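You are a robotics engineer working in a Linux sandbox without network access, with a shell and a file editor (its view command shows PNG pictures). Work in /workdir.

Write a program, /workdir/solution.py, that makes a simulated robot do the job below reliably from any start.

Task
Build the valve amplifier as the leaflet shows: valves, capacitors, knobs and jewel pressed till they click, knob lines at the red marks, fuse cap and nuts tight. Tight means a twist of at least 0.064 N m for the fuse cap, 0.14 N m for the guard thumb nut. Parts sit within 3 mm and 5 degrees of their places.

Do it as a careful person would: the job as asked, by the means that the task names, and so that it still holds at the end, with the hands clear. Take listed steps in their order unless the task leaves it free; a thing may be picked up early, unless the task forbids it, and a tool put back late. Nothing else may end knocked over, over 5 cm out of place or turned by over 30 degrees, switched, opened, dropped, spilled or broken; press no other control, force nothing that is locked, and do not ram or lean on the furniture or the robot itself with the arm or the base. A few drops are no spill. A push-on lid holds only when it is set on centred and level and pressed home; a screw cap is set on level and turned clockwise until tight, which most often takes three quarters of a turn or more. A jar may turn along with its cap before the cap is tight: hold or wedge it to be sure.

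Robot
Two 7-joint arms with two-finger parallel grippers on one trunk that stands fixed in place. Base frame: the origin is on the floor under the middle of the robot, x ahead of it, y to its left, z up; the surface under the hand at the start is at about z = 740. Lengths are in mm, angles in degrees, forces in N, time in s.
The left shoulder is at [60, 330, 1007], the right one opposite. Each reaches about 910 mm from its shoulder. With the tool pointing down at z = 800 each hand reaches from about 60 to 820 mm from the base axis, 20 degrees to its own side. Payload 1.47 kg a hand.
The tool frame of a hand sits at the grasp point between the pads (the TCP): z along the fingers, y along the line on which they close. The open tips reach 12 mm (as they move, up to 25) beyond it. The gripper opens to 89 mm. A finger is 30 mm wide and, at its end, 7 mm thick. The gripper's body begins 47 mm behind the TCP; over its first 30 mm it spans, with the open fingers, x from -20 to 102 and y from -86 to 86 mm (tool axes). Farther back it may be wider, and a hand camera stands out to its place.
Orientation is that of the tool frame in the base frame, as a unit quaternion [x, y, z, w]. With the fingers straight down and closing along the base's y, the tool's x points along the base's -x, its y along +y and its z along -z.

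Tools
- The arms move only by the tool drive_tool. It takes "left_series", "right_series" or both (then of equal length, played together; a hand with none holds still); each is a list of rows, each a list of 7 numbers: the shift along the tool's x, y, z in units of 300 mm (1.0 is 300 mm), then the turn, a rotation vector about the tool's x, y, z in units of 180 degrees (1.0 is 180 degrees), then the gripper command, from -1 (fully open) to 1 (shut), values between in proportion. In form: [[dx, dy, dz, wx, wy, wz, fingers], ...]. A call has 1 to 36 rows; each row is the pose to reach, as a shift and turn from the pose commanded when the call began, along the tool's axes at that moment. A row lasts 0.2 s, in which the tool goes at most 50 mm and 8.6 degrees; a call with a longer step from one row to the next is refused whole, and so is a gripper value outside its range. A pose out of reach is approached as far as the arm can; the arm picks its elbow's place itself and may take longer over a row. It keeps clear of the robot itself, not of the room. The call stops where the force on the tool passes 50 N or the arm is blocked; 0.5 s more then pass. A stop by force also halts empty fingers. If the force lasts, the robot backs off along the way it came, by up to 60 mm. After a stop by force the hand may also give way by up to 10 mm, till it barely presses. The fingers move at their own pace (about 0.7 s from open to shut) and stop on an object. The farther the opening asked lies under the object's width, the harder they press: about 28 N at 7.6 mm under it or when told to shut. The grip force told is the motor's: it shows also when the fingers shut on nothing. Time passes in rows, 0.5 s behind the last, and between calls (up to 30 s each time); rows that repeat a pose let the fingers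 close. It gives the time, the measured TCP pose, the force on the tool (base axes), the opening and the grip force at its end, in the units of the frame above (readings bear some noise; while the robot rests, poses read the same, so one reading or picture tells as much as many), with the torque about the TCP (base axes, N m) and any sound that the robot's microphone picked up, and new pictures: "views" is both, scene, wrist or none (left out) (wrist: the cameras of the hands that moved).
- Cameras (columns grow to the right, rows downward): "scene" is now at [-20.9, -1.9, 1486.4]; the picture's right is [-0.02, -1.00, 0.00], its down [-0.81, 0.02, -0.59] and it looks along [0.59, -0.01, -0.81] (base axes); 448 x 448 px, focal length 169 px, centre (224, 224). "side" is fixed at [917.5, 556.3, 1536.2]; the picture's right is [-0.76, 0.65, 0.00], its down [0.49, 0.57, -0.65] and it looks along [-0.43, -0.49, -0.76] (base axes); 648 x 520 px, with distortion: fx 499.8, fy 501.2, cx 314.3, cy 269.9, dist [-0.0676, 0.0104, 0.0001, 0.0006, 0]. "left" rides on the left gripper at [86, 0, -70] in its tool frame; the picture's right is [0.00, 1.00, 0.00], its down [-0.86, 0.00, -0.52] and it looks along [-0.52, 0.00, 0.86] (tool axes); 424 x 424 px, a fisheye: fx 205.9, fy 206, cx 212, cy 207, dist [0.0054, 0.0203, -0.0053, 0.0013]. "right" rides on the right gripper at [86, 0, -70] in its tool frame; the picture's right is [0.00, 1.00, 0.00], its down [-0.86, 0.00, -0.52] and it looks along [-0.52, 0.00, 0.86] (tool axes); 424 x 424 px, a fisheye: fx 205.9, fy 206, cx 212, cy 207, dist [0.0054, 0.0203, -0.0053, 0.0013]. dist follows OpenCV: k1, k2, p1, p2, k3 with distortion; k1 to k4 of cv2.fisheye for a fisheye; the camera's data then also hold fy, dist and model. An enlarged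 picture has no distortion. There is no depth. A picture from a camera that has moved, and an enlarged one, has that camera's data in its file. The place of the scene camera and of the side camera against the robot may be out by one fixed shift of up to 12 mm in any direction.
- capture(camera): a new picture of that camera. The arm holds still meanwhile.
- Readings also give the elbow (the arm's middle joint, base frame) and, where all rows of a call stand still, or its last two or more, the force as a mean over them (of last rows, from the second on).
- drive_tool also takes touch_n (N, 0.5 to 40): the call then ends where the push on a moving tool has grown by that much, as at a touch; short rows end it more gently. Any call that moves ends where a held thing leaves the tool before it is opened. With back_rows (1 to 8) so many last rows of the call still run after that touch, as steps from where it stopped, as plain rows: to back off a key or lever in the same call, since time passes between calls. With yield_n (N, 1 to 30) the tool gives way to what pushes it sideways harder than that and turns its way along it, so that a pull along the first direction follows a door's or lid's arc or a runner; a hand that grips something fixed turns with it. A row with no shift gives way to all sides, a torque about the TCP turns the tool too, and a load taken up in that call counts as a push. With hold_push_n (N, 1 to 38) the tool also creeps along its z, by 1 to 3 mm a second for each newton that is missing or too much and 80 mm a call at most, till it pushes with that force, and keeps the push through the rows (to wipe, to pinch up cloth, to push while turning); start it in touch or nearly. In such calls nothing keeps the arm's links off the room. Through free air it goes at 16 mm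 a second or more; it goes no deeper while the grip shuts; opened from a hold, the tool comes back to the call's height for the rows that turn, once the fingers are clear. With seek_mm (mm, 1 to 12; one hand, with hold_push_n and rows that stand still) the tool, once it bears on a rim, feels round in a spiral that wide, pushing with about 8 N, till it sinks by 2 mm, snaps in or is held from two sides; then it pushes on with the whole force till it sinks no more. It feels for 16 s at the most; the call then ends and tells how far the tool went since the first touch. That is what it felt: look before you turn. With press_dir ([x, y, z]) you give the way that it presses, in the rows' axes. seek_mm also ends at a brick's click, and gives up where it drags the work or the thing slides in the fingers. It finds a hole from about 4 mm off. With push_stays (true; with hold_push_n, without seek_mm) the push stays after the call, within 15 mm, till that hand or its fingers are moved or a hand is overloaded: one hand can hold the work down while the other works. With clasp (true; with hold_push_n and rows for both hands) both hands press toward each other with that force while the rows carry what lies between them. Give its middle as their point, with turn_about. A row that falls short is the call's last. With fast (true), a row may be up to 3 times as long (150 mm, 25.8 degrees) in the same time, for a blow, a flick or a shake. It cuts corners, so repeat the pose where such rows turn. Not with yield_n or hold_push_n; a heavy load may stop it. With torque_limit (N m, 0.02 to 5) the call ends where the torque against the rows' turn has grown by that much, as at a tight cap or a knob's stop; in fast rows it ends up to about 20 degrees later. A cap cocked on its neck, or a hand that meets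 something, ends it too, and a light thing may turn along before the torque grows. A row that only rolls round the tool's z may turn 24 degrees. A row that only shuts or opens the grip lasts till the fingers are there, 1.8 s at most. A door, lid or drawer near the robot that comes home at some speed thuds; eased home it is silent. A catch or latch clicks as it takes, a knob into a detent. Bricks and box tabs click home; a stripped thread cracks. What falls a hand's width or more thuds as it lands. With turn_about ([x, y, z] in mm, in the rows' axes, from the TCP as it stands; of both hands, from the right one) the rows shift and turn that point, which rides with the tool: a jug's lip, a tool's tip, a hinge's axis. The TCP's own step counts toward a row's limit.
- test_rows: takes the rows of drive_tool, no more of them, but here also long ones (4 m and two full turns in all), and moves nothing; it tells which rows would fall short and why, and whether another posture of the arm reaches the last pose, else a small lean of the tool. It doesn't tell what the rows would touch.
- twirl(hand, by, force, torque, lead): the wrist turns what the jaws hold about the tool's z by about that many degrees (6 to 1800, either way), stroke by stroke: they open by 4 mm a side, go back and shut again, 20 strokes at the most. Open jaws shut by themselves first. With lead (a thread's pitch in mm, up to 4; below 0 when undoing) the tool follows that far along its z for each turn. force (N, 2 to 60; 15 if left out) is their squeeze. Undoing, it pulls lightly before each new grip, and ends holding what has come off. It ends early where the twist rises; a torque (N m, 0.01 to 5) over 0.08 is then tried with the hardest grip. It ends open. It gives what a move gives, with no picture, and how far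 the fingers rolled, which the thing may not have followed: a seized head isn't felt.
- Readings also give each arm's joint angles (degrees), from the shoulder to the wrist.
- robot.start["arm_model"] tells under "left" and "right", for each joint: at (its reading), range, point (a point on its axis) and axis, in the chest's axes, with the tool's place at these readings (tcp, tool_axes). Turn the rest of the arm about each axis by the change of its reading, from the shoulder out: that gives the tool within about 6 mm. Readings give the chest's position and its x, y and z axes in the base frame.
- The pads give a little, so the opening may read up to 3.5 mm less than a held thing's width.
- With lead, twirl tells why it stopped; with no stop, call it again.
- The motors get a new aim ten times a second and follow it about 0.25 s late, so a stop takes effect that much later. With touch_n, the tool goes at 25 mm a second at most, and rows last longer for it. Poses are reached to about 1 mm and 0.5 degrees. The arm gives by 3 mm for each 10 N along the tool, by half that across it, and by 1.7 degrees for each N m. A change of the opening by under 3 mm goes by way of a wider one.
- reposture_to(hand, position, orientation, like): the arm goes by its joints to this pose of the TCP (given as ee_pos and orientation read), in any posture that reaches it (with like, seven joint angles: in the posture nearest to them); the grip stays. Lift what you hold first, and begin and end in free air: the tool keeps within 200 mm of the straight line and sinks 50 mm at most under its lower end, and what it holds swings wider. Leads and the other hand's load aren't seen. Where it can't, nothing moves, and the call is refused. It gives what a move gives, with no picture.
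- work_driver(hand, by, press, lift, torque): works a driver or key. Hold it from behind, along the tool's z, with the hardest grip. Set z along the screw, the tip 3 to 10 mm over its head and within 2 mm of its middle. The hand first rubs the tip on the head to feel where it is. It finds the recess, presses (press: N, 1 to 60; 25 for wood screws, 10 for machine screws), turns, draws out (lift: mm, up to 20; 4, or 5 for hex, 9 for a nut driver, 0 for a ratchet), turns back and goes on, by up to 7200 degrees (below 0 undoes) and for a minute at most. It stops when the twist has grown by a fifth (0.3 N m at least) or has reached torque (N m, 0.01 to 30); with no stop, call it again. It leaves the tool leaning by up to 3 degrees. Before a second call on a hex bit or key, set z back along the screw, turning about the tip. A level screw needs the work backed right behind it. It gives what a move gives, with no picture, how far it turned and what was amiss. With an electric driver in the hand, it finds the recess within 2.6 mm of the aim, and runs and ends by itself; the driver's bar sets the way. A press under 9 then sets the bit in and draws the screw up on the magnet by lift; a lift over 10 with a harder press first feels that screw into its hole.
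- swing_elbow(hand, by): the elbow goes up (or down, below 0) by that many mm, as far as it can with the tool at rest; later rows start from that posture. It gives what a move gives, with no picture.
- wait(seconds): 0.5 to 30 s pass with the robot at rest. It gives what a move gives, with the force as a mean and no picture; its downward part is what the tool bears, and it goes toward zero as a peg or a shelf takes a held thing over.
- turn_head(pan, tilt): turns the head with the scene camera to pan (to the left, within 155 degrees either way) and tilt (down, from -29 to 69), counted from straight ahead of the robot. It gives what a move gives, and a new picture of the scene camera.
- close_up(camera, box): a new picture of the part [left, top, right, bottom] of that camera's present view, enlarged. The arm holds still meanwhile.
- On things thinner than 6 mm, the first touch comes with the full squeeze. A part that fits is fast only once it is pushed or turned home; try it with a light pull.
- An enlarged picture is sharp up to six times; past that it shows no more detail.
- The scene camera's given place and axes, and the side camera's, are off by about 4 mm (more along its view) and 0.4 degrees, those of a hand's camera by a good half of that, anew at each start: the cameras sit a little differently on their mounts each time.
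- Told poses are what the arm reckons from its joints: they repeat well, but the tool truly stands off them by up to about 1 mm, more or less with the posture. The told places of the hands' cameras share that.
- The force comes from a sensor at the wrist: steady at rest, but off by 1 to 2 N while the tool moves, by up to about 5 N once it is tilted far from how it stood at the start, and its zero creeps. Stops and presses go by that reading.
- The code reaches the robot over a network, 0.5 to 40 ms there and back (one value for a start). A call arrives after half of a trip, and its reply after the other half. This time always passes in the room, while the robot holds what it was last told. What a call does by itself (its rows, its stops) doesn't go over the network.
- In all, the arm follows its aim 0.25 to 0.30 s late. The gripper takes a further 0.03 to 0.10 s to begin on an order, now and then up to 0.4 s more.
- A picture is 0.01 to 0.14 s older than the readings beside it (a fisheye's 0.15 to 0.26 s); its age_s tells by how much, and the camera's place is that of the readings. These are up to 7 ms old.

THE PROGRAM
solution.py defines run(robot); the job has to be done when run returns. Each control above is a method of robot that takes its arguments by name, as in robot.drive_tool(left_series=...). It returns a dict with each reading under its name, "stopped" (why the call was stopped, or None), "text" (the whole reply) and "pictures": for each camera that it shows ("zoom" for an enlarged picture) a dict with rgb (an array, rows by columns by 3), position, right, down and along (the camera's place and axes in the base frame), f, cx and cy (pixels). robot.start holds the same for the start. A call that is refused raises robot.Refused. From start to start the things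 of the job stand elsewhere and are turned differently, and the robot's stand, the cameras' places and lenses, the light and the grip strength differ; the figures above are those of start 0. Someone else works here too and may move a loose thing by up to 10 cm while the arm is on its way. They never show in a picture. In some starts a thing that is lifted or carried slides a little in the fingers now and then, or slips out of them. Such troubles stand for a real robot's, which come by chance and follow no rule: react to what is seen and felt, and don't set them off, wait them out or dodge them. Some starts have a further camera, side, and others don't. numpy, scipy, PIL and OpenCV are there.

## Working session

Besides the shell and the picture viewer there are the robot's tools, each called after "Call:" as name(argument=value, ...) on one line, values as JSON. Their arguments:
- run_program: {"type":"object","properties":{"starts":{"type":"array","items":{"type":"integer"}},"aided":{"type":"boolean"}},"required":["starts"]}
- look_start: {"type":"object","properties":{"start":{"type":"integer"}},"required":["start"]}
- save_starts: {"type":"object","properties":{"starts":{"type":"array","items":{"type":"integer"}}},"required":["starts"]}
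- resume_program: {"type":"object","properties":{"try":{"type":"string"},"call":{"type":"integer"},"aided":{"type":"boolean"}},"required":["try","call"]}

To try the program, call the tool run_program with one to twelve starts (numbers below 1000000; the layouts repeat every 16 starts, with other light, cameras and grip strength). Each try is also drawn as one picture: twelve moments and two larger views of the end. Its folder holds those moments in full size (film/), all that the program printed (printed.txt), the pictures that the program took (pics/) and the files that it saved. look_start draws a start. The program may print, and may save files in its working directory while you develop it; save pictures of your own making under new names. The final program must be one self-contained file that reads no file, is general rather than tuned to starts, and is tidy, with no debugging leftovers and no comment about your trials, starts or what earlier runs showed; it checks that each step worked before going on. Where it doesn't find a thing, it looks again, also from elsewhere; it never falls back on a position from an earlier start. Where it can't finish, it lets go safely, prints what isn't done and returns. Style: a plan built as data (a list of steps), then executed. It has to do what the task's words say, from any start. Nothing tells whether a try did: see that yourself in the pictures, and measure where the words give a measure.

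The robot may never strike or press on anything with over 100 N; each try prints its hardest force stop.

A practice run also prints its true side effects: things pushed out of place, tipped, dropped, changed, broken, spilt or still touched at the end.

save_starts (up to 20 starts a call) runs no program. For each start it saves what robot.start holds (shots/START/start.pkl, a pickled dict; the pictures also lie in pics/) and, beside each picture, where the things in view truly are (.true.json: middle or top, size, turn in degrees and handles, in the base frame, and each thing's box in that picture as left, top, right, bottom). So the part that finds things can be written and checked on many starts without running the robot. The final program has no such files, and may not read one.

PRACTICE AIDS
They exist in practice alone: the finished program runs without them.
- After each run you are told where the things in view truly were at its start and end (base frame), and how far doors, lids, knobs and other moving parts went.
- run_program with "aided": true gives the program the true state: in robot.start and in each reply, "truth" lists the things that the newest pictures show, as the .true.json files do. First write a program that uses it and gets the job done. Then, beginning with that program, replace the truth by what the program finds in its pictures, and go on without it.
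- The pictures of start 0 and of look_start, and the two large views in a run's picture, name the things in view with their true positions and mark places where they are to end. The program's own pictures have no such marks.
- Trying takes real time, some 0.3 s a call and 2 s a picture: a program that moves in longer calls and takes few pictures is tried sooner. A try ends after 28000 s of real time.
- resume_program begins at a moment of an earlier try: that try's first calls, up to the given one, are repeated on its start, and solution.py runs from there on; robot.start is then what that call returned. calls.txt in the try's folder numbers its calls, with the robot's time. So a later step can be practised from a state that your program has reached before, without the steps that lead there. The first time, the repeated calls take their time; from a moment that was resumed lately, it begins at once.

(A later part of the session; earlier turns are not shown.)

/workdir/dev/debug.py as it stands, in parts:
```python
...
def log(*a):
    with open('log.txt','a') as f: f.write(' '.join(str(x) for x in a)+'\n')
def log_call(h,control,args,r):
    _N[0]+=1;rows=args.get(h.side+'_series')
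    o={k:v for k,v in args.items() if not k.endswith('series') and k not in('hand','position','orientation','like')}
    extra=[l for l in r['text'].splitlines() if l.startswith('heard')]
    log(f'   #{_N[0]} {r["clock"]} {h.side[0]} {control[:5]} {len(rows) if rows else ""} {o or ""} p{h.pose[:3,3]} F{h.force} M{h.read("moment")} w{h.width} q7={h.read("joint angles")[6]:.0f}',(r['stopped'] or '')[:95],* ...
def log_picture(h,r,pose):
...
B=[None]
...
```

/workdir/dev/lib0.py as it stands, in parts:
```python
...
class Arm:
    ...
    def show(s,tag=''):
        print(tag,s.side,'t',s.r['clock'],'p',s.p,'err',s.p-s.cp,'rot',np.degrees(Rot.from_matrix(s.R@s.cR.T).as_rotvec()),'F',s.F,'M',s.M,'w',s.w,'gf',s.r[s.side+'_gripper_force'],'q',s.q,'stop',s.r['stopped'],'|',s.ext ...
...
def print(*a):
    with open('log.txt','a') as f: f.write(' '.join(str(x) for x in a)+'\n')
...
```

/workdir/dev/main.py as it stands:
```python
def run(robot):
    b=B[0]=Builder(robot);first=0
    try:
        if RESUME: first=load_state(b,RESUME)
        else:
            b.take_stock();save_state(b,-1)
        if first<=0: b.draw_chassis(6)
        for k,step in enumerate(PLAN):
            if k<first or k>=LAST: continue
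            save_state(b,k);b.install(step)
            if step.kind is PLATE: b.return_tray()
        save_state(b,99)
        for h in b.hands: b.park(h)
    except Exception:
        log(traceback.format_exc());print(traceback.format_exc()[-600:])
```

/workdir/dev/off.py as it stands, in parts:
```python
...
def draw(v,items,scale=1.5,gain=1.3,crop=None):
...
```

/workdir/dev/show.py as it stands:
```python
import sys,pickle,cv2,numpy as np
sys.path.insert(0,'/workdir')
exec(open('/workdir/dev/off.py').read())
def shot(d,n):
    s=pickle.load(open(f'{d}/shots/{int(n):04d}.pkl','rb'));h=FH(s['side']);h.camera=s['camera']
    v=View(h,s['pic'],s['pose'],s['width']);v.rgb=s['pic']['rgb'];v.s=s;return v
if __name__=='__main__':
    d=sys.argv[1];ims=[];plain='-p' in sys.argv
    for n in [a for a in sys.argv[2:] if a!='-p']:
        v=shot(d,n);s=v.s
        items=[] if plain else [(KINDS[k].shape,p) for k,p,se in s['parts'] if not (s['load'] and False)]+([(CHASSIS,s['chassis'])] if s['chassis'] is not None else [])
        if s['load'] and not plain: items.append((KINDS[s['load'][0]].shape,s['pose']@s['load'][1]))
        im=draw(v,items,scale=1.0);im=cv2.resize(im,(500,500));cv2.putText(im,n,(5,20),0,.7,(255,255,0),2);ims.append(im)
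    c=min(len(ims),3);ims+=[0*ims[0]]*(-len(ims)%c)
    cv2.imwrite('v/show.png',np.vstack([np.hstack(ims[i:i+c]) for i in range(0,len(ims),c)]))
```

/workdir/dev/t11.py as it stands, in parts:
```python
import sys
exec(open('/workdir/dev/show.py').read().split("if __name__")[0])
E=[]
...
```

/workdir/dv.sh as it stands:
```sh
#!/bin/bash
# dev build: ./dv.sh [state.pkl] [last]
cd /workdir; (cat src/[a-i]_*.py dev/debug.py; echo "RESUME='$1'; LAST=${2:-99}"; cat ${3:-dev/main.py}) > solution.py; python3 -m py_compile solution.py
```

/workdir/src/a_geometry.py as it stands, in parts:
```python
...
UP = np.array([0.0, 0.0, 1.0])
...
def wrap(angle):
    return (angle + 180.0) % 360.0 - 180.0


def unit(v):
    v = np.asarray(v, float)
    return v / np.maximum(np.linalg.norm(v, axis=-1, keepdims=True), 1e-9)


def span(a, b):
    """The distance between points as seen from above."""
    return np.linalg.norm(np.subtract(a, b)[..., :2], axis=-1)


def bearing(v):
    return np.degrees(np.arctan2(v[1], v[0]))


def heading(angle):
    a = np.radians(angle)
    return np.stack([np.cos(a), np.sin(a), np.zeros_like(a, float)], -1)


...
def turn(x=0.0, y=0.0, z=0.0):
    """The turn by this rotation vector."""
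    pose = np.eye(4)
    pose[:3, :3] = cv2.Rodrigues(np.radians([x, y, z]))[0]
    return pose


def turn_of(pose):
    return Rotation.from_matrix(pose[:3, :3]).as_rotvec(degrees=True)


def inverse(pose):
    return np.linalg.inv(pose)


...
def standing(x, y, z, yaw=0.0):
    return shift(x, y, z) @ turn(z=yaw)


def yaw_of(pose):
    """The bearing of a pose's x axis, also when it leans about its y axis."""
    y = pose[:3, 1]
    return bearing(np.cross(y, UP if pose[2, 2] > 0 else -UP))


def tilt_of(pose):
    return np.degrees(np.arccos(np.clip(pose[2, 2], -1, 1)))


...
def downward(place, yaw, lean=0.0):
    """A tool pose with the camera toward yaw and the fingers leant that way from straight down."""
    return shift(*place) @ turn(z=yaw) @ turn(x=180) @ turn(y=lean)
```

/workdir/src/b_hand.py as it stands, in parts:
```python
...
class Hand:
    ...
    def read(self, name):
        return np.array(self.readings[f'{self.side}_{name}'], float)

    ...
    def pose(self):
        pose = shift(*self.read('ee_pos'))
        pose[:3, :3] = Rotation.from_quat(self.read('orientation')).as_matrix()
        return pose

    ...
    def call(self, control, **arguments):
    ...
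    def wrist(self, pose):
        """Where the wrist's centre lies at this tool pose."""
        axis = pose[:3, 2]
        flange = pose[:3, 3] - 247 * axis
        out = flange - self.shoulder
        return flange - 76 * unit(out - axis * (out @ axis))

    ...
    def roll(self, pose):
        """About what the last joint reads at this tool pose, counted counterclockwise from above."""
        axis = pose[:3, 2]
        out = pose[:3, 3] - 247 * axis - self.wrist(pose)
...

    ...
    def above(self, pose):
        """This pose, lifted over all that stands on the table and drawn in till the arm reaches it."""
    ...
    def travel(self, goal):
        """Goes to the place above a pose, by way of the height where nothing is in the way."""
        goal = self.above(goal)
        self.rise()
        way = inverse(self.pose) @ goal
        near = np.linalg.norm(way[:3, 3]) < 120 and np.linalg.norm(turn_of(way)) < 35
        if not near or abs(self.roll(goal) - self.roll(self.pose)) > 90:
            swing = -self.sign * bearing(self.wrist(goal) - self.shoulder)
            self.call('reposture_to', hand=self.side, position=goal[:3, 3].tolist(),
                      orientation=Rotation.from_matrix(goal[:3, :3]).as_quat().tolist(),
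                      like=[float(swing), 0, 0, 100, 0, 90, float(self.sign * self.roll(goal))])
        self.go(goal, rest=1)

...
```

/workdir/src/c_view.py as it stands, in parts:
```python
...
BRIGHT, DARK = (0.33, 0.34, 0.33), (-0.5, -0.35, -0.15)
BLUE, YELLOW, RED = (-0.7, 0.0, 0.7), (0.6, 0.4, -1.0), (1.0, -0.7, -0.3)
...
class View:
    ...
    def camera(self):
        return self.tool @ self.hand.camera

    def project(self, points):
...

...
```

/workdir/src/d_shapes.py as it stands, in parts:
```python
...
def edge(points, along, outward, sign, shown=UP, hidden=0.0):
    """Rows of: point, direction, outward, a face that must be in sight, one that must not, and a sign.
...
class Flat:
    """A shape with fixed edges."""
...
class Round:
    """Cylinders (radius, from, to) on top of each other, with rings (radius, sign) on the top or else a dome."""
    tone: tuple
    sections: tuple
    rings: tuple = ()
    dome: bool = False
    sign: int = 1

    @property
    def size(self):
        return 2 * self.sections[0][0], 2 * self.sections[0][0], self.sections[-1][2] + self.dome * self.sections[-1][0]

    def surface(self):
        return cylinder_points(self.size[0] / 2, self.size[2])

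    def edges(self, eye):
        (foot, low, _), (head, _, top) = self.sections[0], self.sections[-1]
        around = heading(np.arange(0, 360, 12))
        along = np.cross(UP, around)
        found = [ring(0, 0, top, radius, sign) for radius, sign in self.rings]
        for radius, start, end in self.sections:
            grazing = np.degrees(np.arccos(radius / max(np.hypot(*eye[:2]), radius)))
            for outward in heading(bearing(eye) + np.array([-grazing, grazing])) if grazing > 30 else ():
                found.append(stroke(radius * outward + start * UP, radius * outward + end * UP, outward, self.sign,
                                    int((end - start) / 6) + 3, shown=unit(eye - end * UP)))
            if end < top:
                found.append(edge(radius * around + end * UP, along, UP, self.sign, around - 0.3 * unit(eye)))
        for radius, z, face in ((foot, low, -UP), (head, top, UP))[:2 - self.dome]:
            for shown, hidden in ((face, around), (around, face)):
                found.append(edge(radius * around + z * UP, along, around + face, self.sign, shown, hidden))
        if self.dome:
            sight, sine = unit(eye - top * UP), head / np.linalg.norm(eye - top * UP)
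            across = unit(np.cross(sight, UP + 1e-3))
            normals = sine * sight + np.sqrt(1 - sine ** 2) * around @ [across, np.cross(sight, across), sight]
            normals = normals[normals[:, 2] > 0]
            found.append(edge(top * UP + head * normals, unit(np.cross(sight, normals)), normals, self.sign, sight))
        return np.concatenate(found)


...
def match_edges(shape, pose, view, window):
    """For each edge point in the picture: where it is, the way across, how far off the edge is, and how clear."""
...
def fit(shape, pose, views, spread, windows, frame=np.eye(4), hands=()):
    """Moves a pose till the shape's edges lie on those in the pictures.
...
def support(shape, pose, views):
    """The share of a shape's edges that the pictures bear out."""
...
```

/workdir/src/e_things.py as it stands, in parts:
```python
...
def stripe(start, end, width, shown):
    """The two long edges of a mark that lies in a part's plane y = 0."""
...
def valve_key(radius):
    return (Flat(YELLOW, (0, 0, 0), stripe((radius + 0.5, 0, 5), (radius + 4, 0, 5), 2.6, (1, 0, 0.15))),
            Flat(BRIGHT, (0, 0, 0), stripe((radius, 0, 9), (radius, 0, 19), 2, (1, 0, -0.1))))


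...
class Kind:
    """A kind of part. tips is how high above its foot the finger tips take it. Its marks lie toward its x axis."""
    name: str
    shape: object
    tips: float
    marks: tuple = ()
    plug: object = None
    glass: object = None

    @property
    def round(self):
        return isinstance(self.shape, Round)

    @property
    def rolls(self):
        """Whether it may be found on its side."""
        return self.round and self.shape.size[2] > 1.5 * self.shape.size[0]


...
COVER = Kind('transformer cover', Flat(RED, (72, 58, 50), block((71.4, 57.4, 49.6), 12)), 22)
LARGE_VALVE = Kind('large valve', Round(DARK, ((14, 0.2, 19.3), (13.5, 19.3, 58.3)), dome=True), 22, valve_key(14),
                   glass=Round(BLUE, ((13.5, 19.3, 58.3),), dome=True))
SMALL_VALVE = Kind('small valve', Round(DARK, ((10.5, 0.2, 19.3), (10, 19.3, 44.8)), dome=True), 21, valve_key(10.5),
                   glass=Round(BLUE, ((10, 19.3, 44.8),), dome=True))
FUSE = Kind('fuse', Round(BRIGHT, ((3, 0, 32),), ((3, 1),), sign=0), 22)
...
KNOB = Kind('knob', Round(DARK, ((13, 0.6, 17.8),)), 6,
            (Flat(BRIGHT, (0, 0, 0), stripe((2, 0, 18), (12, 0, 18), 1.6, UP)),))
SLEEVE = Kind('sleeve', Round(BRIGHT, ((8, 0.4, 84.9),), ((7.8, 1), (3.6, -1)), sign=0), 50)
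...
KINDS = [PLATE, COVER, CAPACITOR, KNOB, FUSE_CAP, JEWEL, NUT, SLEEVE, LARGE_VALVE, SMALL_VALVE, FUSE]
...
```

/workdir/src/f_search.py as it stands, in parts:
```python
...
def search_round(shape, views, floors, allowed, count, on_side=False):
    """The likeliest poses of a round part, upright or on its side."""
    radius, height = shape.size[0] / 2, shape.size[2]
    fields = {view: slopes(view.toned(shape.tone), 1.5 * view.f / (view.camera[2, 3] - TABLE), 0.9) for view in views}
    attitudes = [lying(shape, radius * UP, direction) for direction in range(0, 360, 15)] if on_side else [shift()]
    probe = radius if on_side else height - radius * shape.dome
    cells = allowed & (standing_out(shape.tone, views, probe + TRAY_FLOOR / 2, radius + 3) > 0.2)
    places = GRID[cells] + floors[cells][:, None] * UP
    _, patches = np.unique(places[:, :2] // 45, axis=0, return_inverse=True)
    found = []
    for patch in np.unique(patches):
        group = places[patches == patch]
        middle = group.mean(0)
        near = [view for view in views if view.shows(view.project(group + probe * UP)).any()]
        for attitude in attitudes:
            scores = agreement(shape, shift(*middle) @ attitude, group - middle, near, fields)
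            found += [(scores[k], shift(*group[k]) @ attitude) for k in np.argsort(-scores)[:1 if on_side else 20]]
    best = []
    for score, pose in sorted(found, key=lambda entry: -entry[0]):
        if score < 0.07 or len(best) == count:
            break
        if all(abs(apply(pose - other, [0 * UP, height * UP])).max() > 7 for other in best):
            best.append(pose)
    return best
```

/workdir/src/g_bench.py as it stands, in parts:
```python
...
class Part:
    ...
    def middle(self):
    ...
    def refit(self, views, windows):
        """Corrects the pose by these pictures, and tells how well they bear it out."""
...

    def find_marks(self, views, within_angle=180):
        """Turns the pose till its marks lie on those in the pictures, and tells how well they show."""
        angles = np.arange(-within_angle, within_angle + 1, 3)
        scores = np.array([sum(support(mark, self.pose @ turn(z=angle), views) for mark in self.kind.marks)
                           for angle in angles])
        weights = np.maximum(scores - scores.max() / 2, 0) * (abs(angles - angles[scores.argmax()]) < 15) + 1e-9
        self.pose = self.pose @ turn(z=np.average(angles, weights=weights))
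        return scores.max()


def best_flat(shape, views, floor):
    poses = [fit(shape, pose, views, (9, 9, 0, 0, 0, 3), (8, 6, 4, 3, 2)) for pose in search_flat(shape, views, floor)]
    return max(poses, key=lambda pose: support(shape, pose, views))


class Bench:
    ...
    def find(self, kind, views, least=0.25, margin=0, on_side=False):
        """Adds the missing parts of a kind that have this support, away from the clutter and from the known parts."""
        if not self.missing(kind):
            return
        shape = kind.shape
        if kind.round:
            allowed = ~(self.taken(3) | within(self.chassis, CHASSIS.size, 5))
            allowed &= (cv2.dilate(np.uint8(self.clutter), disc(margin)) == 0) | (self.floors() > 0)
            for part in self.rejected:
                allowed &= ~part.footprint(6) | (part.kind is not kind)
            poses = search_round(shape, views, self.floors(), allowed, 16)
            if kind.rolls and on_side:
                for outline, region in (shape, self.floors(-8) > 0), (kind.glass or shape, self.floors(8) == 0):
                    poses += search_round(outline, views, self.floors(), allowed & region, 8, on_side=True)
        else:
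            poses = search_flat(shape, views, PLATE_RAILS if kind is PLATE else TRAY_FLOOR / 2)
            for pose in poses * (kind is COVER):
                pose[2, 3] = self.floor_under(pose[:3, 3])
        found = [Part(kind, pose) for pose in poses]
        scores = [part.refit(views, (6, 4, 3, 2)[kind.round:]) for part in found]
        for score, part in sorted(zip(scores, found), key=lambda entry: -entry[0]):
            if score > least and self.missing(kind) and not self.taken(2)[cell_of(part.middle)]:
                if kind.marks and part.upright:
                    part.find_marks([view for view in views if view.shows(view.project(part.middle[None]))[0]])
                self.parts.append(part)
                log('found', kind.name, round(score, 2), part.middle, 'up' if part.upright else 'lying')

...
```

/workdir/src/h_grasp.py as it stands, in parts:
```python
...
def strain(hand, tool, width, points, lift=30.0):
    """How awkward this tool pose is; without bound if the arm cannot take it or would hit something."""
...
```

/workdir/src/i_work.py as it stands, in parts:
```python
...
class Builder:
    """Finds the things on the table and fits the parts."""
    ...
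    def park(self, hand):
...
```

View /workdir/v/show.png

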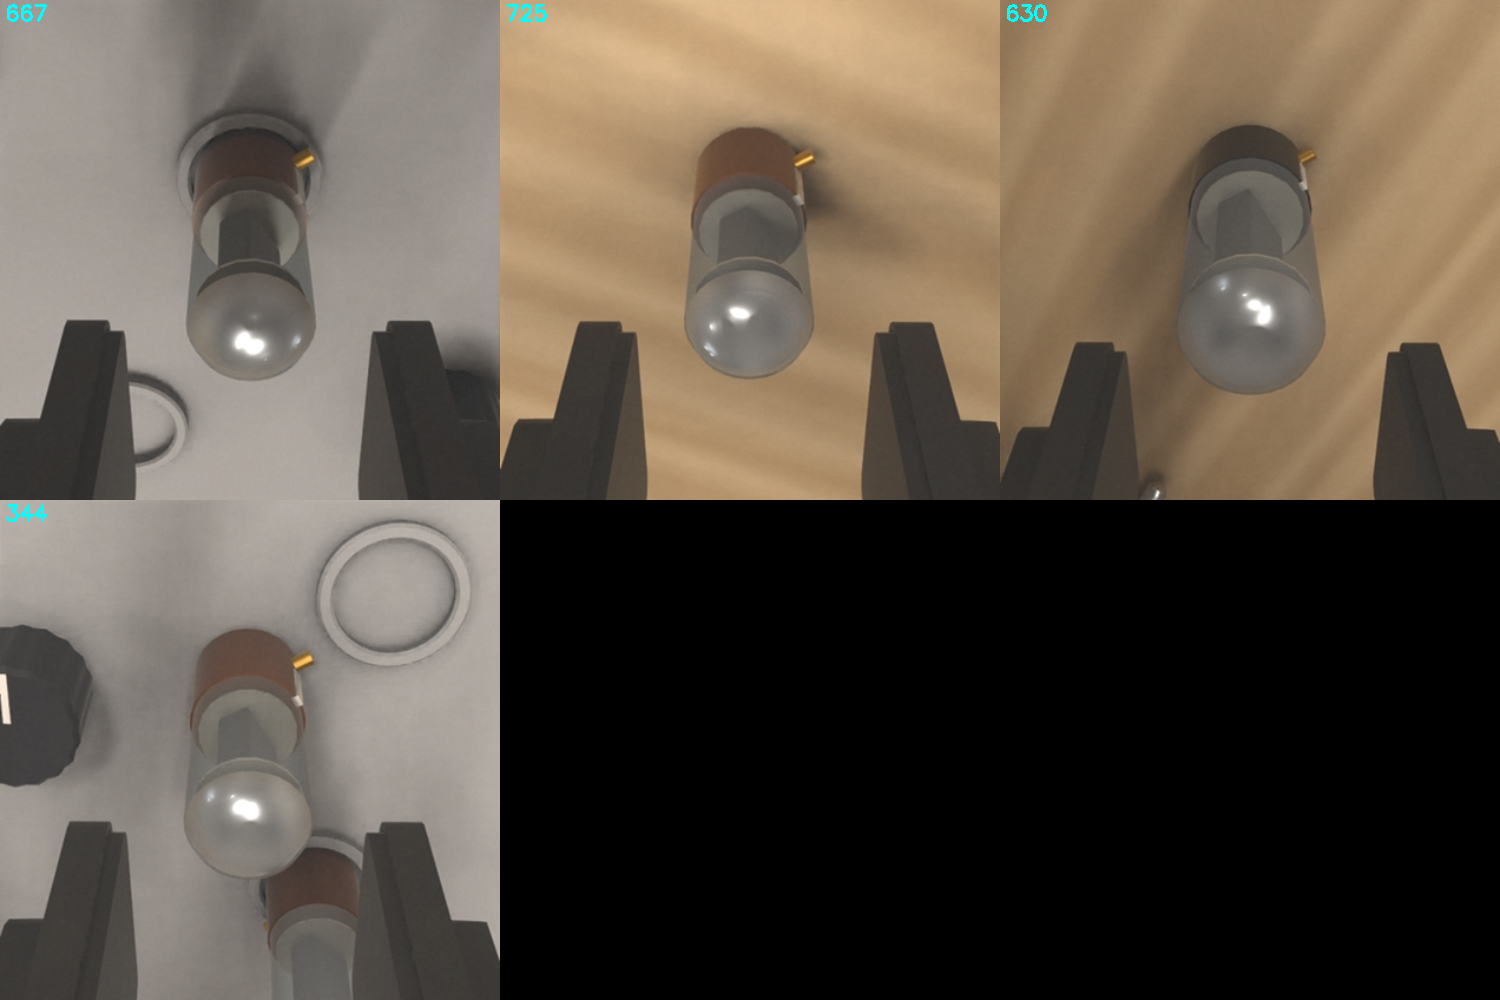

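```bash
cd /workdir && cat > dev/t12.py <<'EOF'
import sys
exec(open('/workdir/dev/show.py').read().split("if __name__")[0])
ims=[]
for a in sys.argv[1:]:
    d,n=a.split(':');v=shot('runs/018_start'+d,n);s=v.s
    k,p0,se=min(s['parts'],key=lambda e:np.linalg.norm(v.project(Part(KINDS[e[0]],e[1]).middle[None])[0]-v.centre));kind=KINDS[k]
    t=[t for t in s['truth'] if t['name'].endswith(kind.name) and span(t['centre'],p0[:3,3])<8][0]
    P=Part(kind,standing(*p0[:3,3],t['yaw']-90));P.refit([v],(4,3,2,1.5,1))
    print(a,'single-view shift toward camera',(P.pose-p0)[:3,3]@heading(bearing(v.camera[:3,3]-p0[:3,3])),t)
    ims.append(draw(v,[(m,P.pose) for m in kind.marks]+[(kind.shape,P.pose)],scale=2.2,crop=600))
c=3;ims+=[0*ims[0]]*(-len(ims)%c);cv2.imwrite('v/show.png',np.vstack([np.hstack(ims[i:i+c]) for i in range(0,len(ims),c)]))
EOF
python3 dev/t12.py 28:667 28:725 28:344 20:260 17:294 28:630
```

```text
28:667 single-view shift toward camera -2.040707931064039 {'name': 'small valve', 'centre': [650.0, -280.0, 773.0], 'size': [21.0, 24.0, 55.0], 'yaw': -36.0, 'tilt': 0, 'foot_top_z': [746.0, 801.0]}
28:725 single-view shift toward camera -1.5923113620336025 {'name': 'small valve', 'centre': [451.0, -151.0, 767.0], 'size': [21.0, 24.0, 55.0], 'yaw': 51.0, 'tilt': 0, 'foot_top_z': [740.0, 795.0]}
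28:344 single-view shift toward camera -0.46058934943463864 {'name': 'small valve', 'centre': [629.0, -228.0, 773.0], 'size': [21.0, 24.0, 55.0], 'yaw': 128.0, 'tilt': 0, 'foot_top_z': [746.0, 801.0]}
20:260 single-view shift toward camera -2.5140527073197863 {'name': 'small valve', 'centre': [688.0, -242.0, 773.0], 'size': [21.0, 24.0, 55.0], 'yaw': -71.0, 'tilt': 0, 'foot_top_z': [746.0, 801.0]}
17:294 single-view shift toward camera -2.198919033997809 {'name': 'small valve', 'centre': [350.0, 68.0, 767.0], 'size': [21.0, 24.0, 55.0], 'yaw': -161.0, 'tilt': 0, 'foot_top_z': [740.0, 795.0]}
28:630 single-view shift toward camera -0.6685456541437538 {'name': 'large valve', 'centre': [517.0, -475.0, 776.0], 'size': [28.0, 32.0, 72.0], 'yaw': 147.0, 'tilt': 0, 'foot_top_z': [740.0, 812.0]}
```

View /workdir/v/show.png

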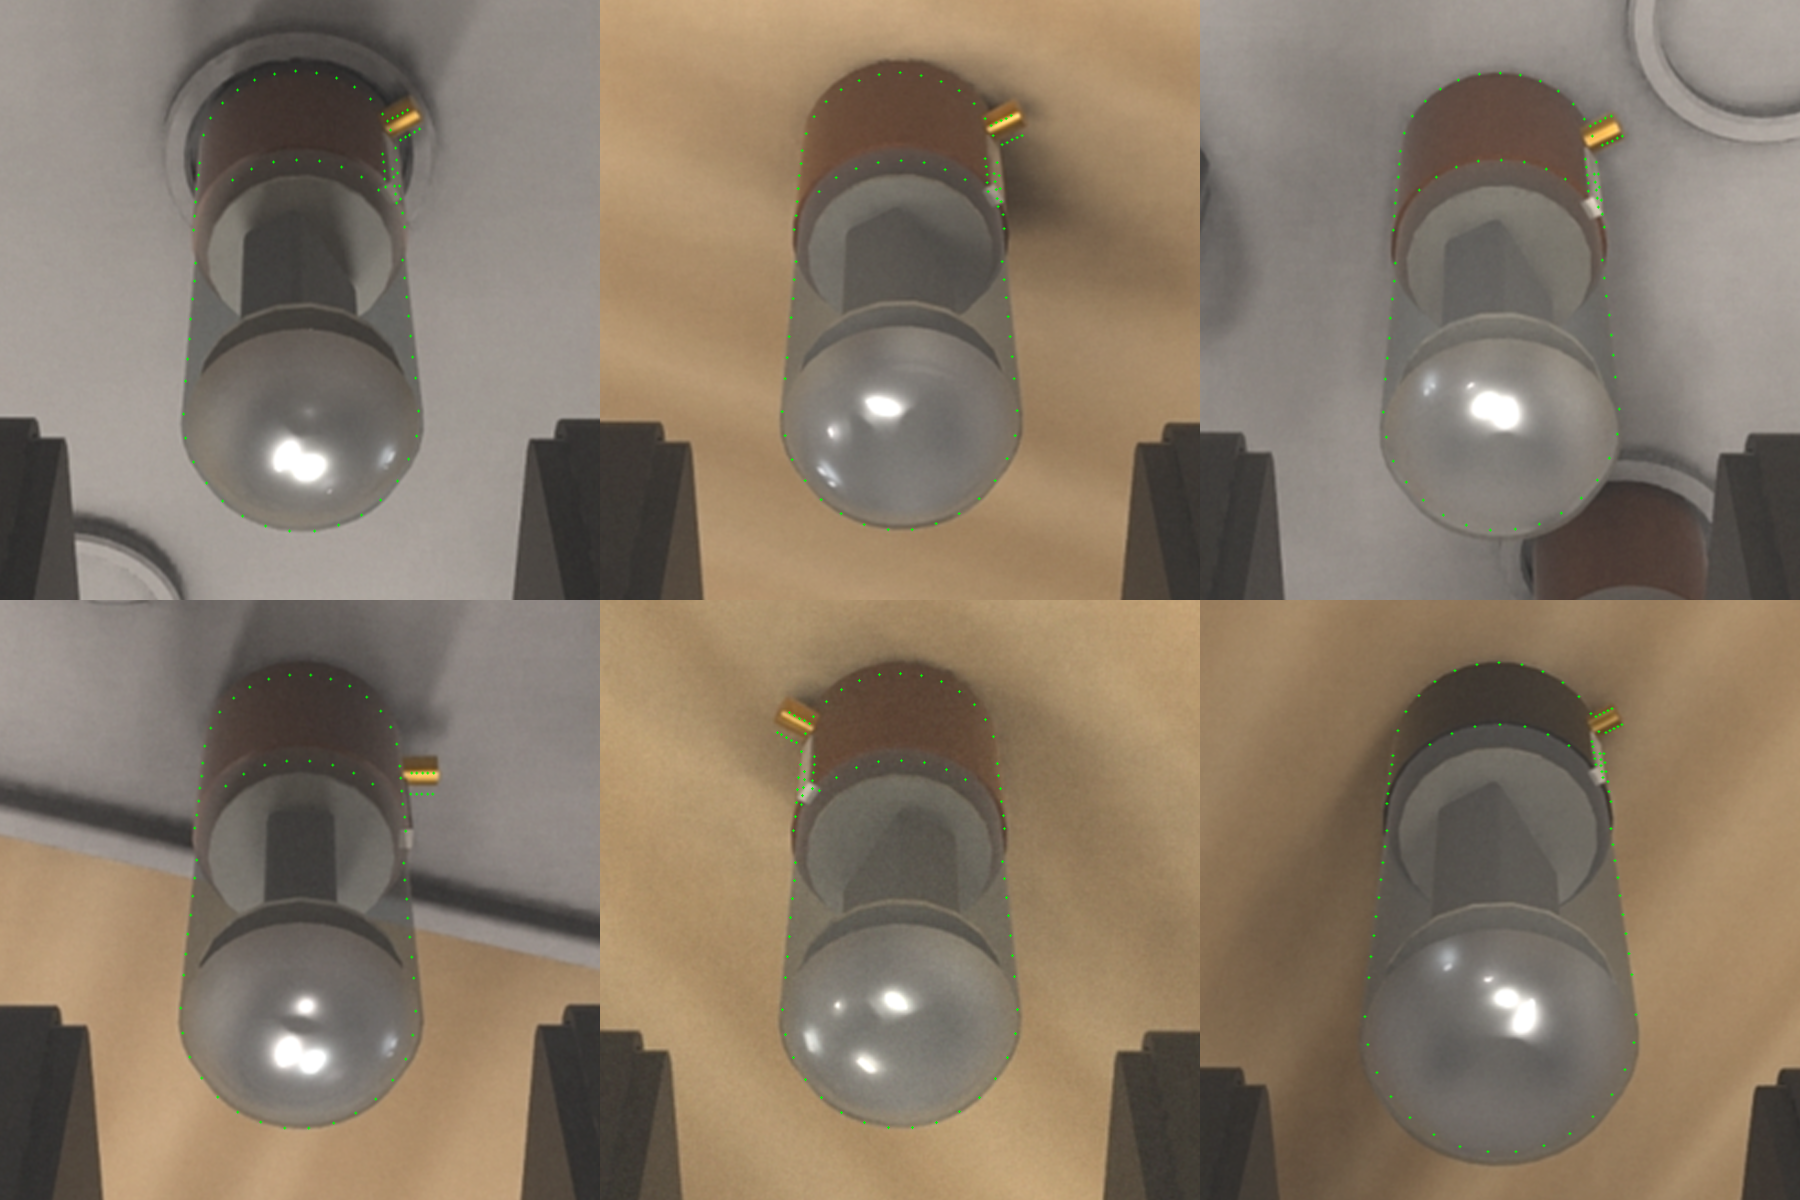

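```bash
cd /workdir && cat > dev/t13.py <<'EOF'
import sys
exec(open('/workdir/dev/show.py').read().split("if __name__")[0])
class Only:
    def __init__(s,shape,sel): s.shape,s.sel,s.tone,s.size=shape,sel,shape.tone,shape.size
    def edges(s,eye):
        e=s.shape.edges(eye);return e[s.sel(e[:,0])]
for a in sys.argv[1:]:
    d,ns=a.split(':');V=[shot('runs/018_start'+d,n) for n in ns.split(',')];v=V[-1];s=v.s
    k,p0,se=min(s['parts'],key=lambda e:np.linalg.norm(v.project(Part(KINDS[e[0]],e[1]).middle[None])[0]-v.centre));kind=KINDS[k]
    t=[t for t in s['truth'] if t['name'].endswith(kind.name) and span(t['centre'],p0[:3,3])<8][0]
    sh=kind.shape;top=sh.sections[-1][2];p0=standing(*p0[:2,3],t['foot_top_z'][0],t['yaw']-90)
    base=Only(sh,lambda P:P[:,2]<19.4);p=fit(base,p0,V,(3,3,0,0,0,0),(3,2,1.5,1,1))
    print(a,kind.name,'base-only shift',(p-p0)[:2,3],'vs truth',(p[:2,3]-(np.array(t['centre'][:2])-1.7*heading(t['yaw']-90)[:2])))
    for v in V:
        o=''
        for nm,sel in (('foot',lambda P:P[:,2]<.5),('bside',lambda P:(P[:,2]>.5)&(P[:,2]<19.2)),('step',lambda P:abs(P[:,2]-19.3)<.05),('gside',lambda P:(P[:,2]>19.4)&(P[:,2]<top-.1)),('dome lo',lambda P:(P[:,2]>top)&(P[:,2]<top+3)),('dome hi',lambda P:P[:,2]>top+3)):
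            pts,ac,off,cl,px=match_edges(Only(sh,sel),p,v,3.0)
            o+=f' | {nm} {np.median(off[cl>.3]) if (cl>.3).any() else np.nan:5.2f} ({(cl>.3).sum()}/{len(cl)})'
        c=v.camera[:3,3];A=np.arange(-30,31,1.5);S=np.array([support(kind.marks[0],p@turn(z=a),[v]) for a in A]);w=np.maximum(S-S.max()/2,0)+1e-9
        print(f'   dist {np.linalg.norm(c-p[:3,3]):.0f} slant {np.degrees(np.arctan2(span(c,p[:3,3]),c[2]-p[2,3])):.0f}',o,f'| key {S.max():.2f} {np.average(A,weights=w):.1f} rel {wrap(bearing(c-p[:3,3])-yaw_of(p)):.0f}')
EOF
python3 dev/t13.py 28:660,663,667 28:718,721,725 28:338,341,344 20:253,256,260 28:623,626,630 28:375,378,382 28:469,472,476 2>&1 | tail -40; for s in 17 20 28; do grep -n picture runs/018_start$s/log.txt | awk -F'#' '{print $2}' | awk '$1>229 && $1<420 {printf "%s ", $1}'; echo; done; grep picture runs/018_start28/log.txt | awk -F'#' '{print $2}' | awk '$1>650 && $1<800 {printf "%s ", $1}'
```

```text
28:660,663,667 small valve base-only shift [0.91 1.08] vs truth [ 1.39 -0.27]
   dist 292 slant 17  | foot  0.26 (13/13) | bside  1.13 (12/12) | step   nan (0/0) | gside  0.04 (14/14) | dome lo  0.01 (10/10) | dome hi  1.02 (6/6) | key 0.46 -4.2 rel 60
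   dist 296 slant 20  | foot  0.18 (14/14) | bside  1.08 (12/12) | step  2.82 (3/4) | gside  0.04 (14/14) | dome lo  0.67 (8/8) | dome hi  1.13 (8/8) | key 0.07 -24.2 rel -128
   dist 185 slant 28  | foot  0.03 (14/14) | bside -0.13 (12/12) | step  2.53 (7/8) | gside -1.01 (14/14) | dome lo  0.46 (6/6) | dome hi  1.11 (10/10) | key 0.42 -3.8 rel 58
28:718,721,725 small valve base-only shift [-0.03  0.05] vs truth [ 0.   -0.66]
   dist 299 slant 17  | foot -0.02 (14/14) | bside -0.31 (12/12) | step   nan (0/0) | gside  0.23 (14/14) | dome lo  0.43 (10/10) | dome hi  0.79 (6/6) | key 0.46 0.0 rel 62
   dist 304 slant 20  | foot -0.17 (14/14) | bside -0.34 (12/12) | step  2.74 (4/4) | gside  0.14 (14/14) | dome lo  0.53 (8/8) | dome hi  1.08 (8/8) | key 0.00 0.0 rel 165
   dist 184 slant 28  | foot  0.03 (14/14) | bside -0.69 (12/12) | step  2.83 (7/7) | gside  0.22 (14/14) | dome lo  0.62 (6/6) | dome hi  1.25 (10/10) | key 0.47 0.4 rel 61
28:338,341,344 small valve base-only shift [ 0.12 -0.25] vs truth [ 0.58 -0.12]
   dist 292 slant 17  | foot  0.05 (13/13) | bside -1.05 (12/12) | step   nan (0/0) | gside  0.25 (14/14) | dome lo  0.64 (10/10) | dome hi  1.13 (6/6) | key 0.47 2.6 rel -59
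   dist 296 slant 20  | foot  0.00 (13/14) | bside  0.27 (12/12) | step  2.41 (4/4) | gside  0.06 (14/14) | dome lo  0.61 (8/8) | dome hi  0.77 (8/8) | key 0.49 -0.5 rel 73
   dist 184 slant 28  | foot -0.10 (14/14) | bside -0.44 (12/12) | step  2.69 (8/8) | gside  0.07 (14/14) | dome lo  0.73 (5/6) | dome hi  1.46 (5/10) | key 0.47 -0.9 rel 62
20:253,256,260 small valve base-only shift [0.08 0.55] vs truth [ 0.35 -0.62]
   dist 291 slant 17  | foot -0.08 (14/14) | bside -0.65 (12/12) | step   nan (0/0) | gside -0.02 (13/14) | dome lo  0.78 (10/10) | dome hi  0.92 (6/6) | key 0.50 -1.5 rel 90
   dist 295 slant 19  | foot -0.17 (14/14) | bside -0.23 (11/12) | step  3.13 (3/3) | gside -0.04 (14/14) | dome lo  0.84 (8/8) | dome hi  1.45 (8/8) | key 0.49 4.0 rel -91
   dist 182 slant 27  | foot -0.13 (14/14) | bside  0.31 (12/12) | step  2.86 (5/8) | gside  0.47 (14/14) | dome lo  0.65 (6/6) | dome hi  1.69 (10/10) | key 0.39 -3.3 rel 89
28:623,626,630 large valve base-only shift [ 0.09 -0.36] vs truth [ 0.05 -1.25]
   dist 298 slant 17  | foot  0.04 (14/14) | bside  0.24 (12/12) | step   nan (0/0) | gside  0.12 (18/18) | dome lo  0.45 (6/6) | dome hi  1.46 (10/10) | key 0.00 0.0 rel -176
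   dist 302 slant 19  | foot  0.09 (14/14) | bside -0.10 (12/12) | step  1.37 (2/2) | gside -0.12 (18/18) | dome lo  0.50 (6/6) | dome hi  0.87 (10/10) | key 0.47 1.7 rel 26
   dist 199 slant 26  | foot -0.21 (13/13) | bside -0.78 (12/12) | step  0.38 (7/7) | gside  0.07 (18/18) | dome lo  0.43 (3/4) | dome hi  1.61 (10/12) | key 0.46 -0.3 rel 61
28:375,378,382 large valve base-only shift [-0.   -0.11] vs truth [1.35 0.02]
   dist 317 slant 8  | foot -0.43 (12/12) | bside -0.07 (12/12) | step   nan (0/0) | gside  0.43 (18/18) | dome lo  0.96 (16/16) | dome hi  1.52 (2/2) | key 0.44 -2.3 rel 99
   dist 319 slant 26  | foot -0.33 (14/14) | bside -0.32 (12/12) | step  3.16 (5/7) | gside  0.03 (18/18) | dome lo  0.31 (4/4) | dome hi  1.19 (12/12) | key 0.48 1.7 rel -82
   dist 204 slant 9  | foot -0.04 (11/11) | bside  0.07 (12/12) | step   nan (0/0) | gside  0.07 (18/18) | dome lo  0.71 (12/12) | dome hi  1.31 (8/8) | key 0.06 2.3 rel 107
28:469,472,476 large valve base-only shift [-0.05 -0.09] vs truth [0.12 0.01]
   dist 298 slant 17  | foot -0.21 (14/14) | bside -0.23 (12/12) | step   nan (0/0) | gside -0.05 (18/18) | dome lo  0.57 (6/6) | dome hi  1.08 (10/10) | key 0.48 0.5 rel -79
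   dist 302 slant 19  | foot -0.13 (13/13) | bside -0.09 (12/12) | step  0.51 (2/2) | gside  0.18 (18/18) | dome lo  0.45 (6/6) | dome hi  1.07 (10/10) | key 0.00 0.0 rel 166
   dist 203 slant 17  | foot  0.01 (13/13) | bside -0.05 (12/12) | step   nan (0/0) | gside  0.01 (18/18) | dome lo  0.53 (5/5) | dome hi  1.23 (12/12) | key 0.50 0.1 rel -87
235 238 244 253 261 264 268 277 285 288 294 302 304 321 325 328 332 340 342 358 362 365 369 377 379 394 398 401 405 413 415 
230 232 247 253 256 260 268 270 291 295 298 302 310 312 328 332 335 336 339 340 343 344 347 350 351 354 355 358 359 362 363 366 369 370 373 374 377 380 381 384 385 388 389 392 393 396 397 400 401 406 409 410 413 414 
239 242 246 255 263 266 274 276 292 296 299 307 309 332 338 341 344 352 354 371 375 378 382 390 392 414 
656 660 663 667 675 677 711 718 721 725 733 735 760 767 770 774 782 784 
```

```bash
cd /workdir && python3 - <<'EOF'
import re
p='src/d_shapes.py';s=open(p).read()
s=s.replace('''    """Cylinders (radius, from, to) on top of each other, with rings (radius, sign) on the top or else a dome."""''','''    """Cylinders (radius, from, to) on top of each other, topped by rings (radius, sign) or a dome of some radius."""''')
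s=s.replace("    dome: bool = False\n","    dome: float = 0.0\n")
s=s.replace("self.sections[-1][2] + self.dome * self.sections[-1][0]","self.sections[-1][2] + self.dome")
s=s.replace("[:2 - self.dome]","[:1 if self.dome else 2]")
s=s.replace("unit(eye - top * UP), head / np.linalg.norm(eye - top * UP)","unit(eye - top * UP), self.dome / np.linalg.norm(eye - top * UP)")
s=s.replace("found.append(edge(top * UP + head * normals, unit(np.cross(sight, normals)), normals, self.sign, sight))","found.append(edge(top * UP + self.dome * normals, unit(np.cross(sight, normals)), normals, self.sign, sight))")
open(p,'w').write(s)
p='src/f_search.py';s=open(p).read()
s=s.replace("height - radius * shape.dome","height - shape.dome")
open(p,'w').write(s)
p='src/e_things.py';s=open(p).read()
s=s.replace('''    return (Flat(YELLOW, (0, 0, 0), stripe((radius + 0.5, 0, 5), (radius + 4, 0, 5), 2.6, (1, 0, 0.15))),
            Flat(BRIGHT, (0, 0, 0), stripe((radius, 0, 9), (radius, 0, 19), 2, (1, 0, -0.1))))
''','''    return Flat(YELLOW, (0, 0, 0), stripe((radius + 0.5, 0, 5), (radius + 4, 0, 5), 2.6, (1, 0, 0.15)))
''')
s=s.replace("Its marks lie toward its x axis.","Its mark lies toward its x axis.")
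s=s.replace("    marks: tuple = ()\n","    mark: object = None\n")
s=s.replace('''Round(DARK, ((14, 0.2, 19.3), (13.5, 19.3, 58.3)), dome=True), 22, valve_key(14),
                   glass=Round(BLUE, ((13.5, 19.3, 58.3),), dome=True))''','''Round(DARK, ((14, 0.2, 20), (13.5, 20, 59.5)), dome=14.1), 22, valve_key(14),
                   glass=Round(BLUE, ((13.5, 20, 59.5),), dome=14.1))''')
s=s.replace('''Round(DARK, ((10.5, 0.2, 19.3), (10, 19.3, 44.8)), dome=True), 21, valve_key(10.5),
                   glass=Round(BLUE, ((10, 19.3, 44.8),), dome=True))''','''Round(DARK, ((10.3, 0.2, 46),), dome=10.6), 21, valve_key(10.5),
                   glass=Round(BLUE, ((10, 20, 46),), dome=10.6))''')
s=s.replace("(Flat(BRIGHT, (0, 0, 0), stripe((2, 0, 18), (12, 0, 18), 1.6, UP)),))","Flat(BRIGHT, (0, 0, 0), stripe((2, 0, 18), (12, 0, 18), 1.6, UP)))")
open(p,'w').write(s)
p='src/g_bench.py';s=open(p).read()
a=s.index("    def find_marks");b=s.index("def best_flat")
s=s[:a]+'''    def find_mark(self, views):
        """Turns the pose till its mark lies on that in the pictures. Tells whether one of them shows it clearly."""
        angles = np.arange(-180, 180, 2)
        scores = np.array([[support(self.kind.mark, self.pose @ turn(z=angle), [view]) for view in views]
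                           for angle in angles])
        total = scores.sum(1)
        off = wrap(angles - angles[total.argmax()])
        weights = np.maximum(total - total.max() / 2, 0) * (abs(off) < 15) + 1e-9
        if scores.max() > 0.15:
            self.pose = self.pose @ turn(z=angles[total.argmax()] + np.average(off, weights=weights))
        return scores.max() > 0.33


'''+s[b:]
s=s.replace('''                if kind.marks and part.upright:
                    part.find_marks([view''','''                if kind.mark and part.upright:
                    part.find_mark([view''')
open(p,'w').write(s)
EOF
cat > dev/t13.py <<'EOF'
import sys
exec(open('/workdir/dev/show.py').read().split("if __name__")[0])
for a in sys.argv[1:]:
    d,ns=a.split(':');V=[shot('runs/018_start'+d,n) for n in ns.split(',')];v=V[-1];s=v.s
    k,p0,se=min(s['parts'],key=lambda e:np.linalg.norm(v.project(Part(KINDS[e[0]],e[1]).middle[None])[0]-v.centre));kind=KINDS[k]
    t=[t for t in s['truth'] if t['name'].endswith(kind.name) and span(t['centre'],p0[:3,3])<8][0]
    p0=standing(*p0[:2,3],t['foot_top_z'][0],t['yaw']-90);P=Part(kind,p0);sup=P.refit(V,(6,4,3,2,1.5,1));p=P.pose
    t0=time.time();ok=P.find_mark(V);dt=time.time()-t0
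    o=''
    for v in V:
        Q=Part(kind,p);sp=Q.refit([v],(6,4,3,2,1.5,1));o+=f' | {sp:.2f} {(Q.pose-p)[:3,3]@heading(bearing(v.camera[:3,3]-p[:3,3])):5.2f}'
    print(a,kind.name,f'sup {sup:.2f} vs truth',(p[:2,3]-(np.array(t['centre'][:2])-1.7*heading(t['yaw']-90)[:2])),ok,f'yaw err {wrap(yaw_of(P.pose)-yaw_of(p0)):.1f}',o,f'{dt:.1f}s')
EOF
python3 dev/t13.py 28:660,663,667 28:718,721,725 28:767,770,774 28:338,341,344 20:253,256,260 20:295,298,302 28:623,626,630 28:375,378,382 28:469,472,476 28:421,424,428 17:285,288,294 17:325,328,332 17:362,365,369 17:398,401,405
```

```text
28:660,663,667 small valve sup 0.57 vs truth [ 0.32 -0.81] True yaw err -2.0  | 0.51  0.13 | 0.50  0.54 | 0.58  0.27 0.1s
28:718,721,725 small valve sup 0.78 vs truth [ 0.08 -0.42] True yaw err -1.0  | 0.69 -0.01 | 0.71 -0.24 | 0.70 -0.06 0.1s
28:767,770,774 small valve sup 0.75 vs truth [0.66 0.05] True yaw err -0.2  | 0.69  0.27 | 0.69  0.05 | 0.69 -0.25 0.1s
28:338,341,344 small valve sup 0.69 vs truth [0.55 0.11] True yaw err -0.7  | 0.63 -0.01 | 0.71  0.04 | 0.55 -0.24 0.1s
20:253,256,260 small valve sup 0.62 vs truth [ 0.45 -0.69] True yaw err -1.1  | 0.61  0.01 | 0.66 -0.44 | 0.68 -0.40 0.1s
20:295,298,302 large valve sup 0.60 vs truth [ 0.38 -0.86] True yaw err 0.5  | 0.69 -0.47 | 0.73 -0.85 | 0.57  0.00 0.1s
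28:623,626,630 large valve sup 0.72 vs truth [-0.   -1.02] True yaw err 0.2  | 0.74 -0.33 | 0.77 -0.09 | 0.61 -0.45 0.1s
28:375,378,382 large valve sup 0.76 vs truth [1.2 0.1] True yaw err 0.7  | 0.72 -0.39 | 0.77 -0.49 | 0.73 -0.04 0.1s
28:469,472,476 large valve sup 0.80 vs truth [0.15 0.01] True yaw err 0.7  | 0.74 -0.24 | 0.79 -0.21 | 0.73 -0.08 0.1s
28:421,424,428 large valve sup 0.80 vs truth [ 0.83 -0.22] False yaw err 0.0  | 0.74 -0.26 | 0.78 -0.16 | 0.79 -0.35 0.1s
17:285,288,294 small valve sup 0.73 vs truth [ 0.16 -0.04] True yaw err 1.5  | 0.70  0.15 | 0.65 -0.09 | 0.68 -0.37 0.1s
17:325,328,332 large valve sup 0.63 vs truth [-0.24 -0.13] True yaw err -0.8  | 0.53  0.42 | 0.57  0.17 | 0.66 -0.26 0.1s
17:362,365,369 large valve sup 0.59 vs truth [ 0.47 -0.86] True yaw err -0.4  | 0.58  0.21 | 0.75 -0.55 | 0.65 -0.76 0.1s
17:398,401,405 small valve sup 0.66 vs truth [0.17 0.21] True yaw err 0.2  | 0.53  0.34 | 0.68  0.19 | 0.64 -0.45 0.1s
```

```bash
cd /workdir && cat > dev/e11.py <<'EOF'
def posture(h,pose,new):
    arm=h.wrist(pose)-h.shoulder;swing=-h.sign*bearing(arm)
    if not new: return [float(swing),0,0,100,0,90,float(h.sign*h.roll(pose))]
    d=min(np.linalg.norm(arm),648);rise=np.degrees(np.arcsin(arm[2]/np.linalg.norm(arm)))
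    q2=79.8-rise-np.degrees(np.arccos((297.7**2+d*d-351.2**2)/(2*297.7*d)));q4=202.9-np.degrees(np.arccos((297.7**2+351.2**2-d*d)/(2*297.7*351.2)))
    out=np.degrees(np.arctan2(pose[:3,2]@heading(bearing(arm)),-pose[2,2]))
    return [float(v) for v in (swing,q2,0,q4,0,180-q4-q2-out,h.sign*h.roll(pose))]
def run(robot):
    b=B[0]=Builder(robot);h=b.hands[0];b.park(b.hands[1]);rng=np.random.default_rng(1);P=[]
    while len(P)<45:
        p=h.shoulder*(1,1,0)+rng.uniform(350,620)*heading(rng.uniform(-25,40))+775*UP
        t=downward(p,rng.uniform(-180,180),rng.choice([-50,-40,-30,20,30,40,40,50,50,60,0]))
        if strain(h,t,28,np.zeros((0,3)))<20: P.append(t)
    for new in (0,1):
        ref=short=0
        for t in P:
            g=h.above(t);like=posture(h,g,new);o=''
            try: r=robot.reposture_to(hand='right',position=g[:3,3].tolist(),orientation=Rotation.from_matrix(g[:3,:3]).as_quat().tolist(),like=like);h.readings.update(r)
            except robot.Refused as e:
                ref+=1;o='REFUSED';h.call('reposture_to',hand='right',position=[450,-300,1080],orientation=[0,1,0,0]) if False else None
                log(new,t[:3,3],round(yaw_of(t)),round(180-tilt_of(t)),o,str(e)[:80]);continue
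            way=inverse(h.pose)@t;rows=[[*(way[:3,3]*k/5/300).tolist(),*(turn_of(way)*k/5/180).tolist(),0] for k in range(1,6)]
            tx=robot.test_rows(right_series=rows)['text'];bad='short' in tx and 'no row' not in tx.lower() and 'none' not in tx.lower()
            short+=bad
            log(new,t[:3,3],round(yaw_of(t)),round(180-tilt_of(t)),'like',np.round(like),'got',np.round(h.read('joint angles')),r['clock'],tx[:110].replace('\n',' '))
        log('TOTAL',new,ref,short)
EOF
./dv.sh "" 99 dev/e11.py
```

```text
(no output)
```

Call:
run_program(starts=[0], aided=true)

```text
start 0: the program ran to its end; ended at 338 s after 182 calls; force stops 0; side effects: none; picture: runs/019_start0/film.png
truly, at the start (base frame, mm): amplifier chassis middle [479.0, -28.0, 815.0], turned 29.0 degrees; guard plate middle [700.0, 285.0, 757.0], turned -90.0 degrees; transformer cover middle [612.0, 360.0, 771.0], turned -90.0 degrees; fuse middle [542.0, 200.0, 762.0], turned -90.0 degrees; spacer sleeve middle [620.0, 260.0, 788.0], turned -90.0 degrees; spacer sleeve middle [620.0, 200.0, 788.0], turned -90.0 degrees; fuse cap middle [420.0, 210.0, 751.0], turned 145.0 degrees; guard thumb nut middle [530.0, 361.0, 753.0], turned -24.0 degrees; guard thumb nut middle [452.0, 350.0, 747.0], turned -78.0 degrees; large valve middle [662.0, -260.0, 782.0], turned -62.0 degrees; small valve middle [589.0, -262.0, 773.0], turned -107.0 degrees; capacitor middle [593.0, -379.0, 773.0], turned 74.0 degrees; pointer knob middle [519.0, -266.0, 755.0], turned -57.0 degrees; large valve middle [812.0, -312.0, 776.0], turned -162.0 degrees; small valve middle [594.0, -336.0, 773.0], turned -32.0 degrees; capacitor middle [750.0, -347.0, 767.0], turned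 61.0 degrees
truly, at the end (base frame, mm): amplifier chassis middle [479.0, -28.0, 815.0], turned 29.0 degrees; guard plate middle [700.0, 285.0, 757.0], turned -90.0 degrees; transformer cover middle [612.0, 360.0, 771.0], turned -90.0 degrees; fuse middle [542.0, 200.0, 762.0], turned -90.0 degrees; spacer sleeve middle [620.0, 260.0, 788.0], turned -90.0 degrees; spacer sleeve middle [620.0, 200.0, 788.0], turned -90.0 degrees; fuse cap middle [420.0, 210.0, 751.0], turned 145.0 degrees; guard thumb nut middle [530.0, 361.0, 753.0], turned -24.0 degrees; guard thumb nut middle [452.0, 350.0, 747.0], turned -78.0 degrees; large valve middle [662.0, -260.0, 782.0], turned -62.0 degrees; small valve middle [589.0, -262.0, 773.0], turned -107.0 degrees; capacitor middle [593.0, -379.0, 773.0], turned 74.0 degrees; pointer knob middle [519.0, -266.0, 755.0], turned -57.0 degrees; large valve middle [812.0, -312.0, 776.0], turned -162.0 degrees; small valve middle [594.0, -336.0, 773.0], turned -32.0 degrees; capacitor middle [750.0, -347.0, 767.0], turned 61.0 degrees
```

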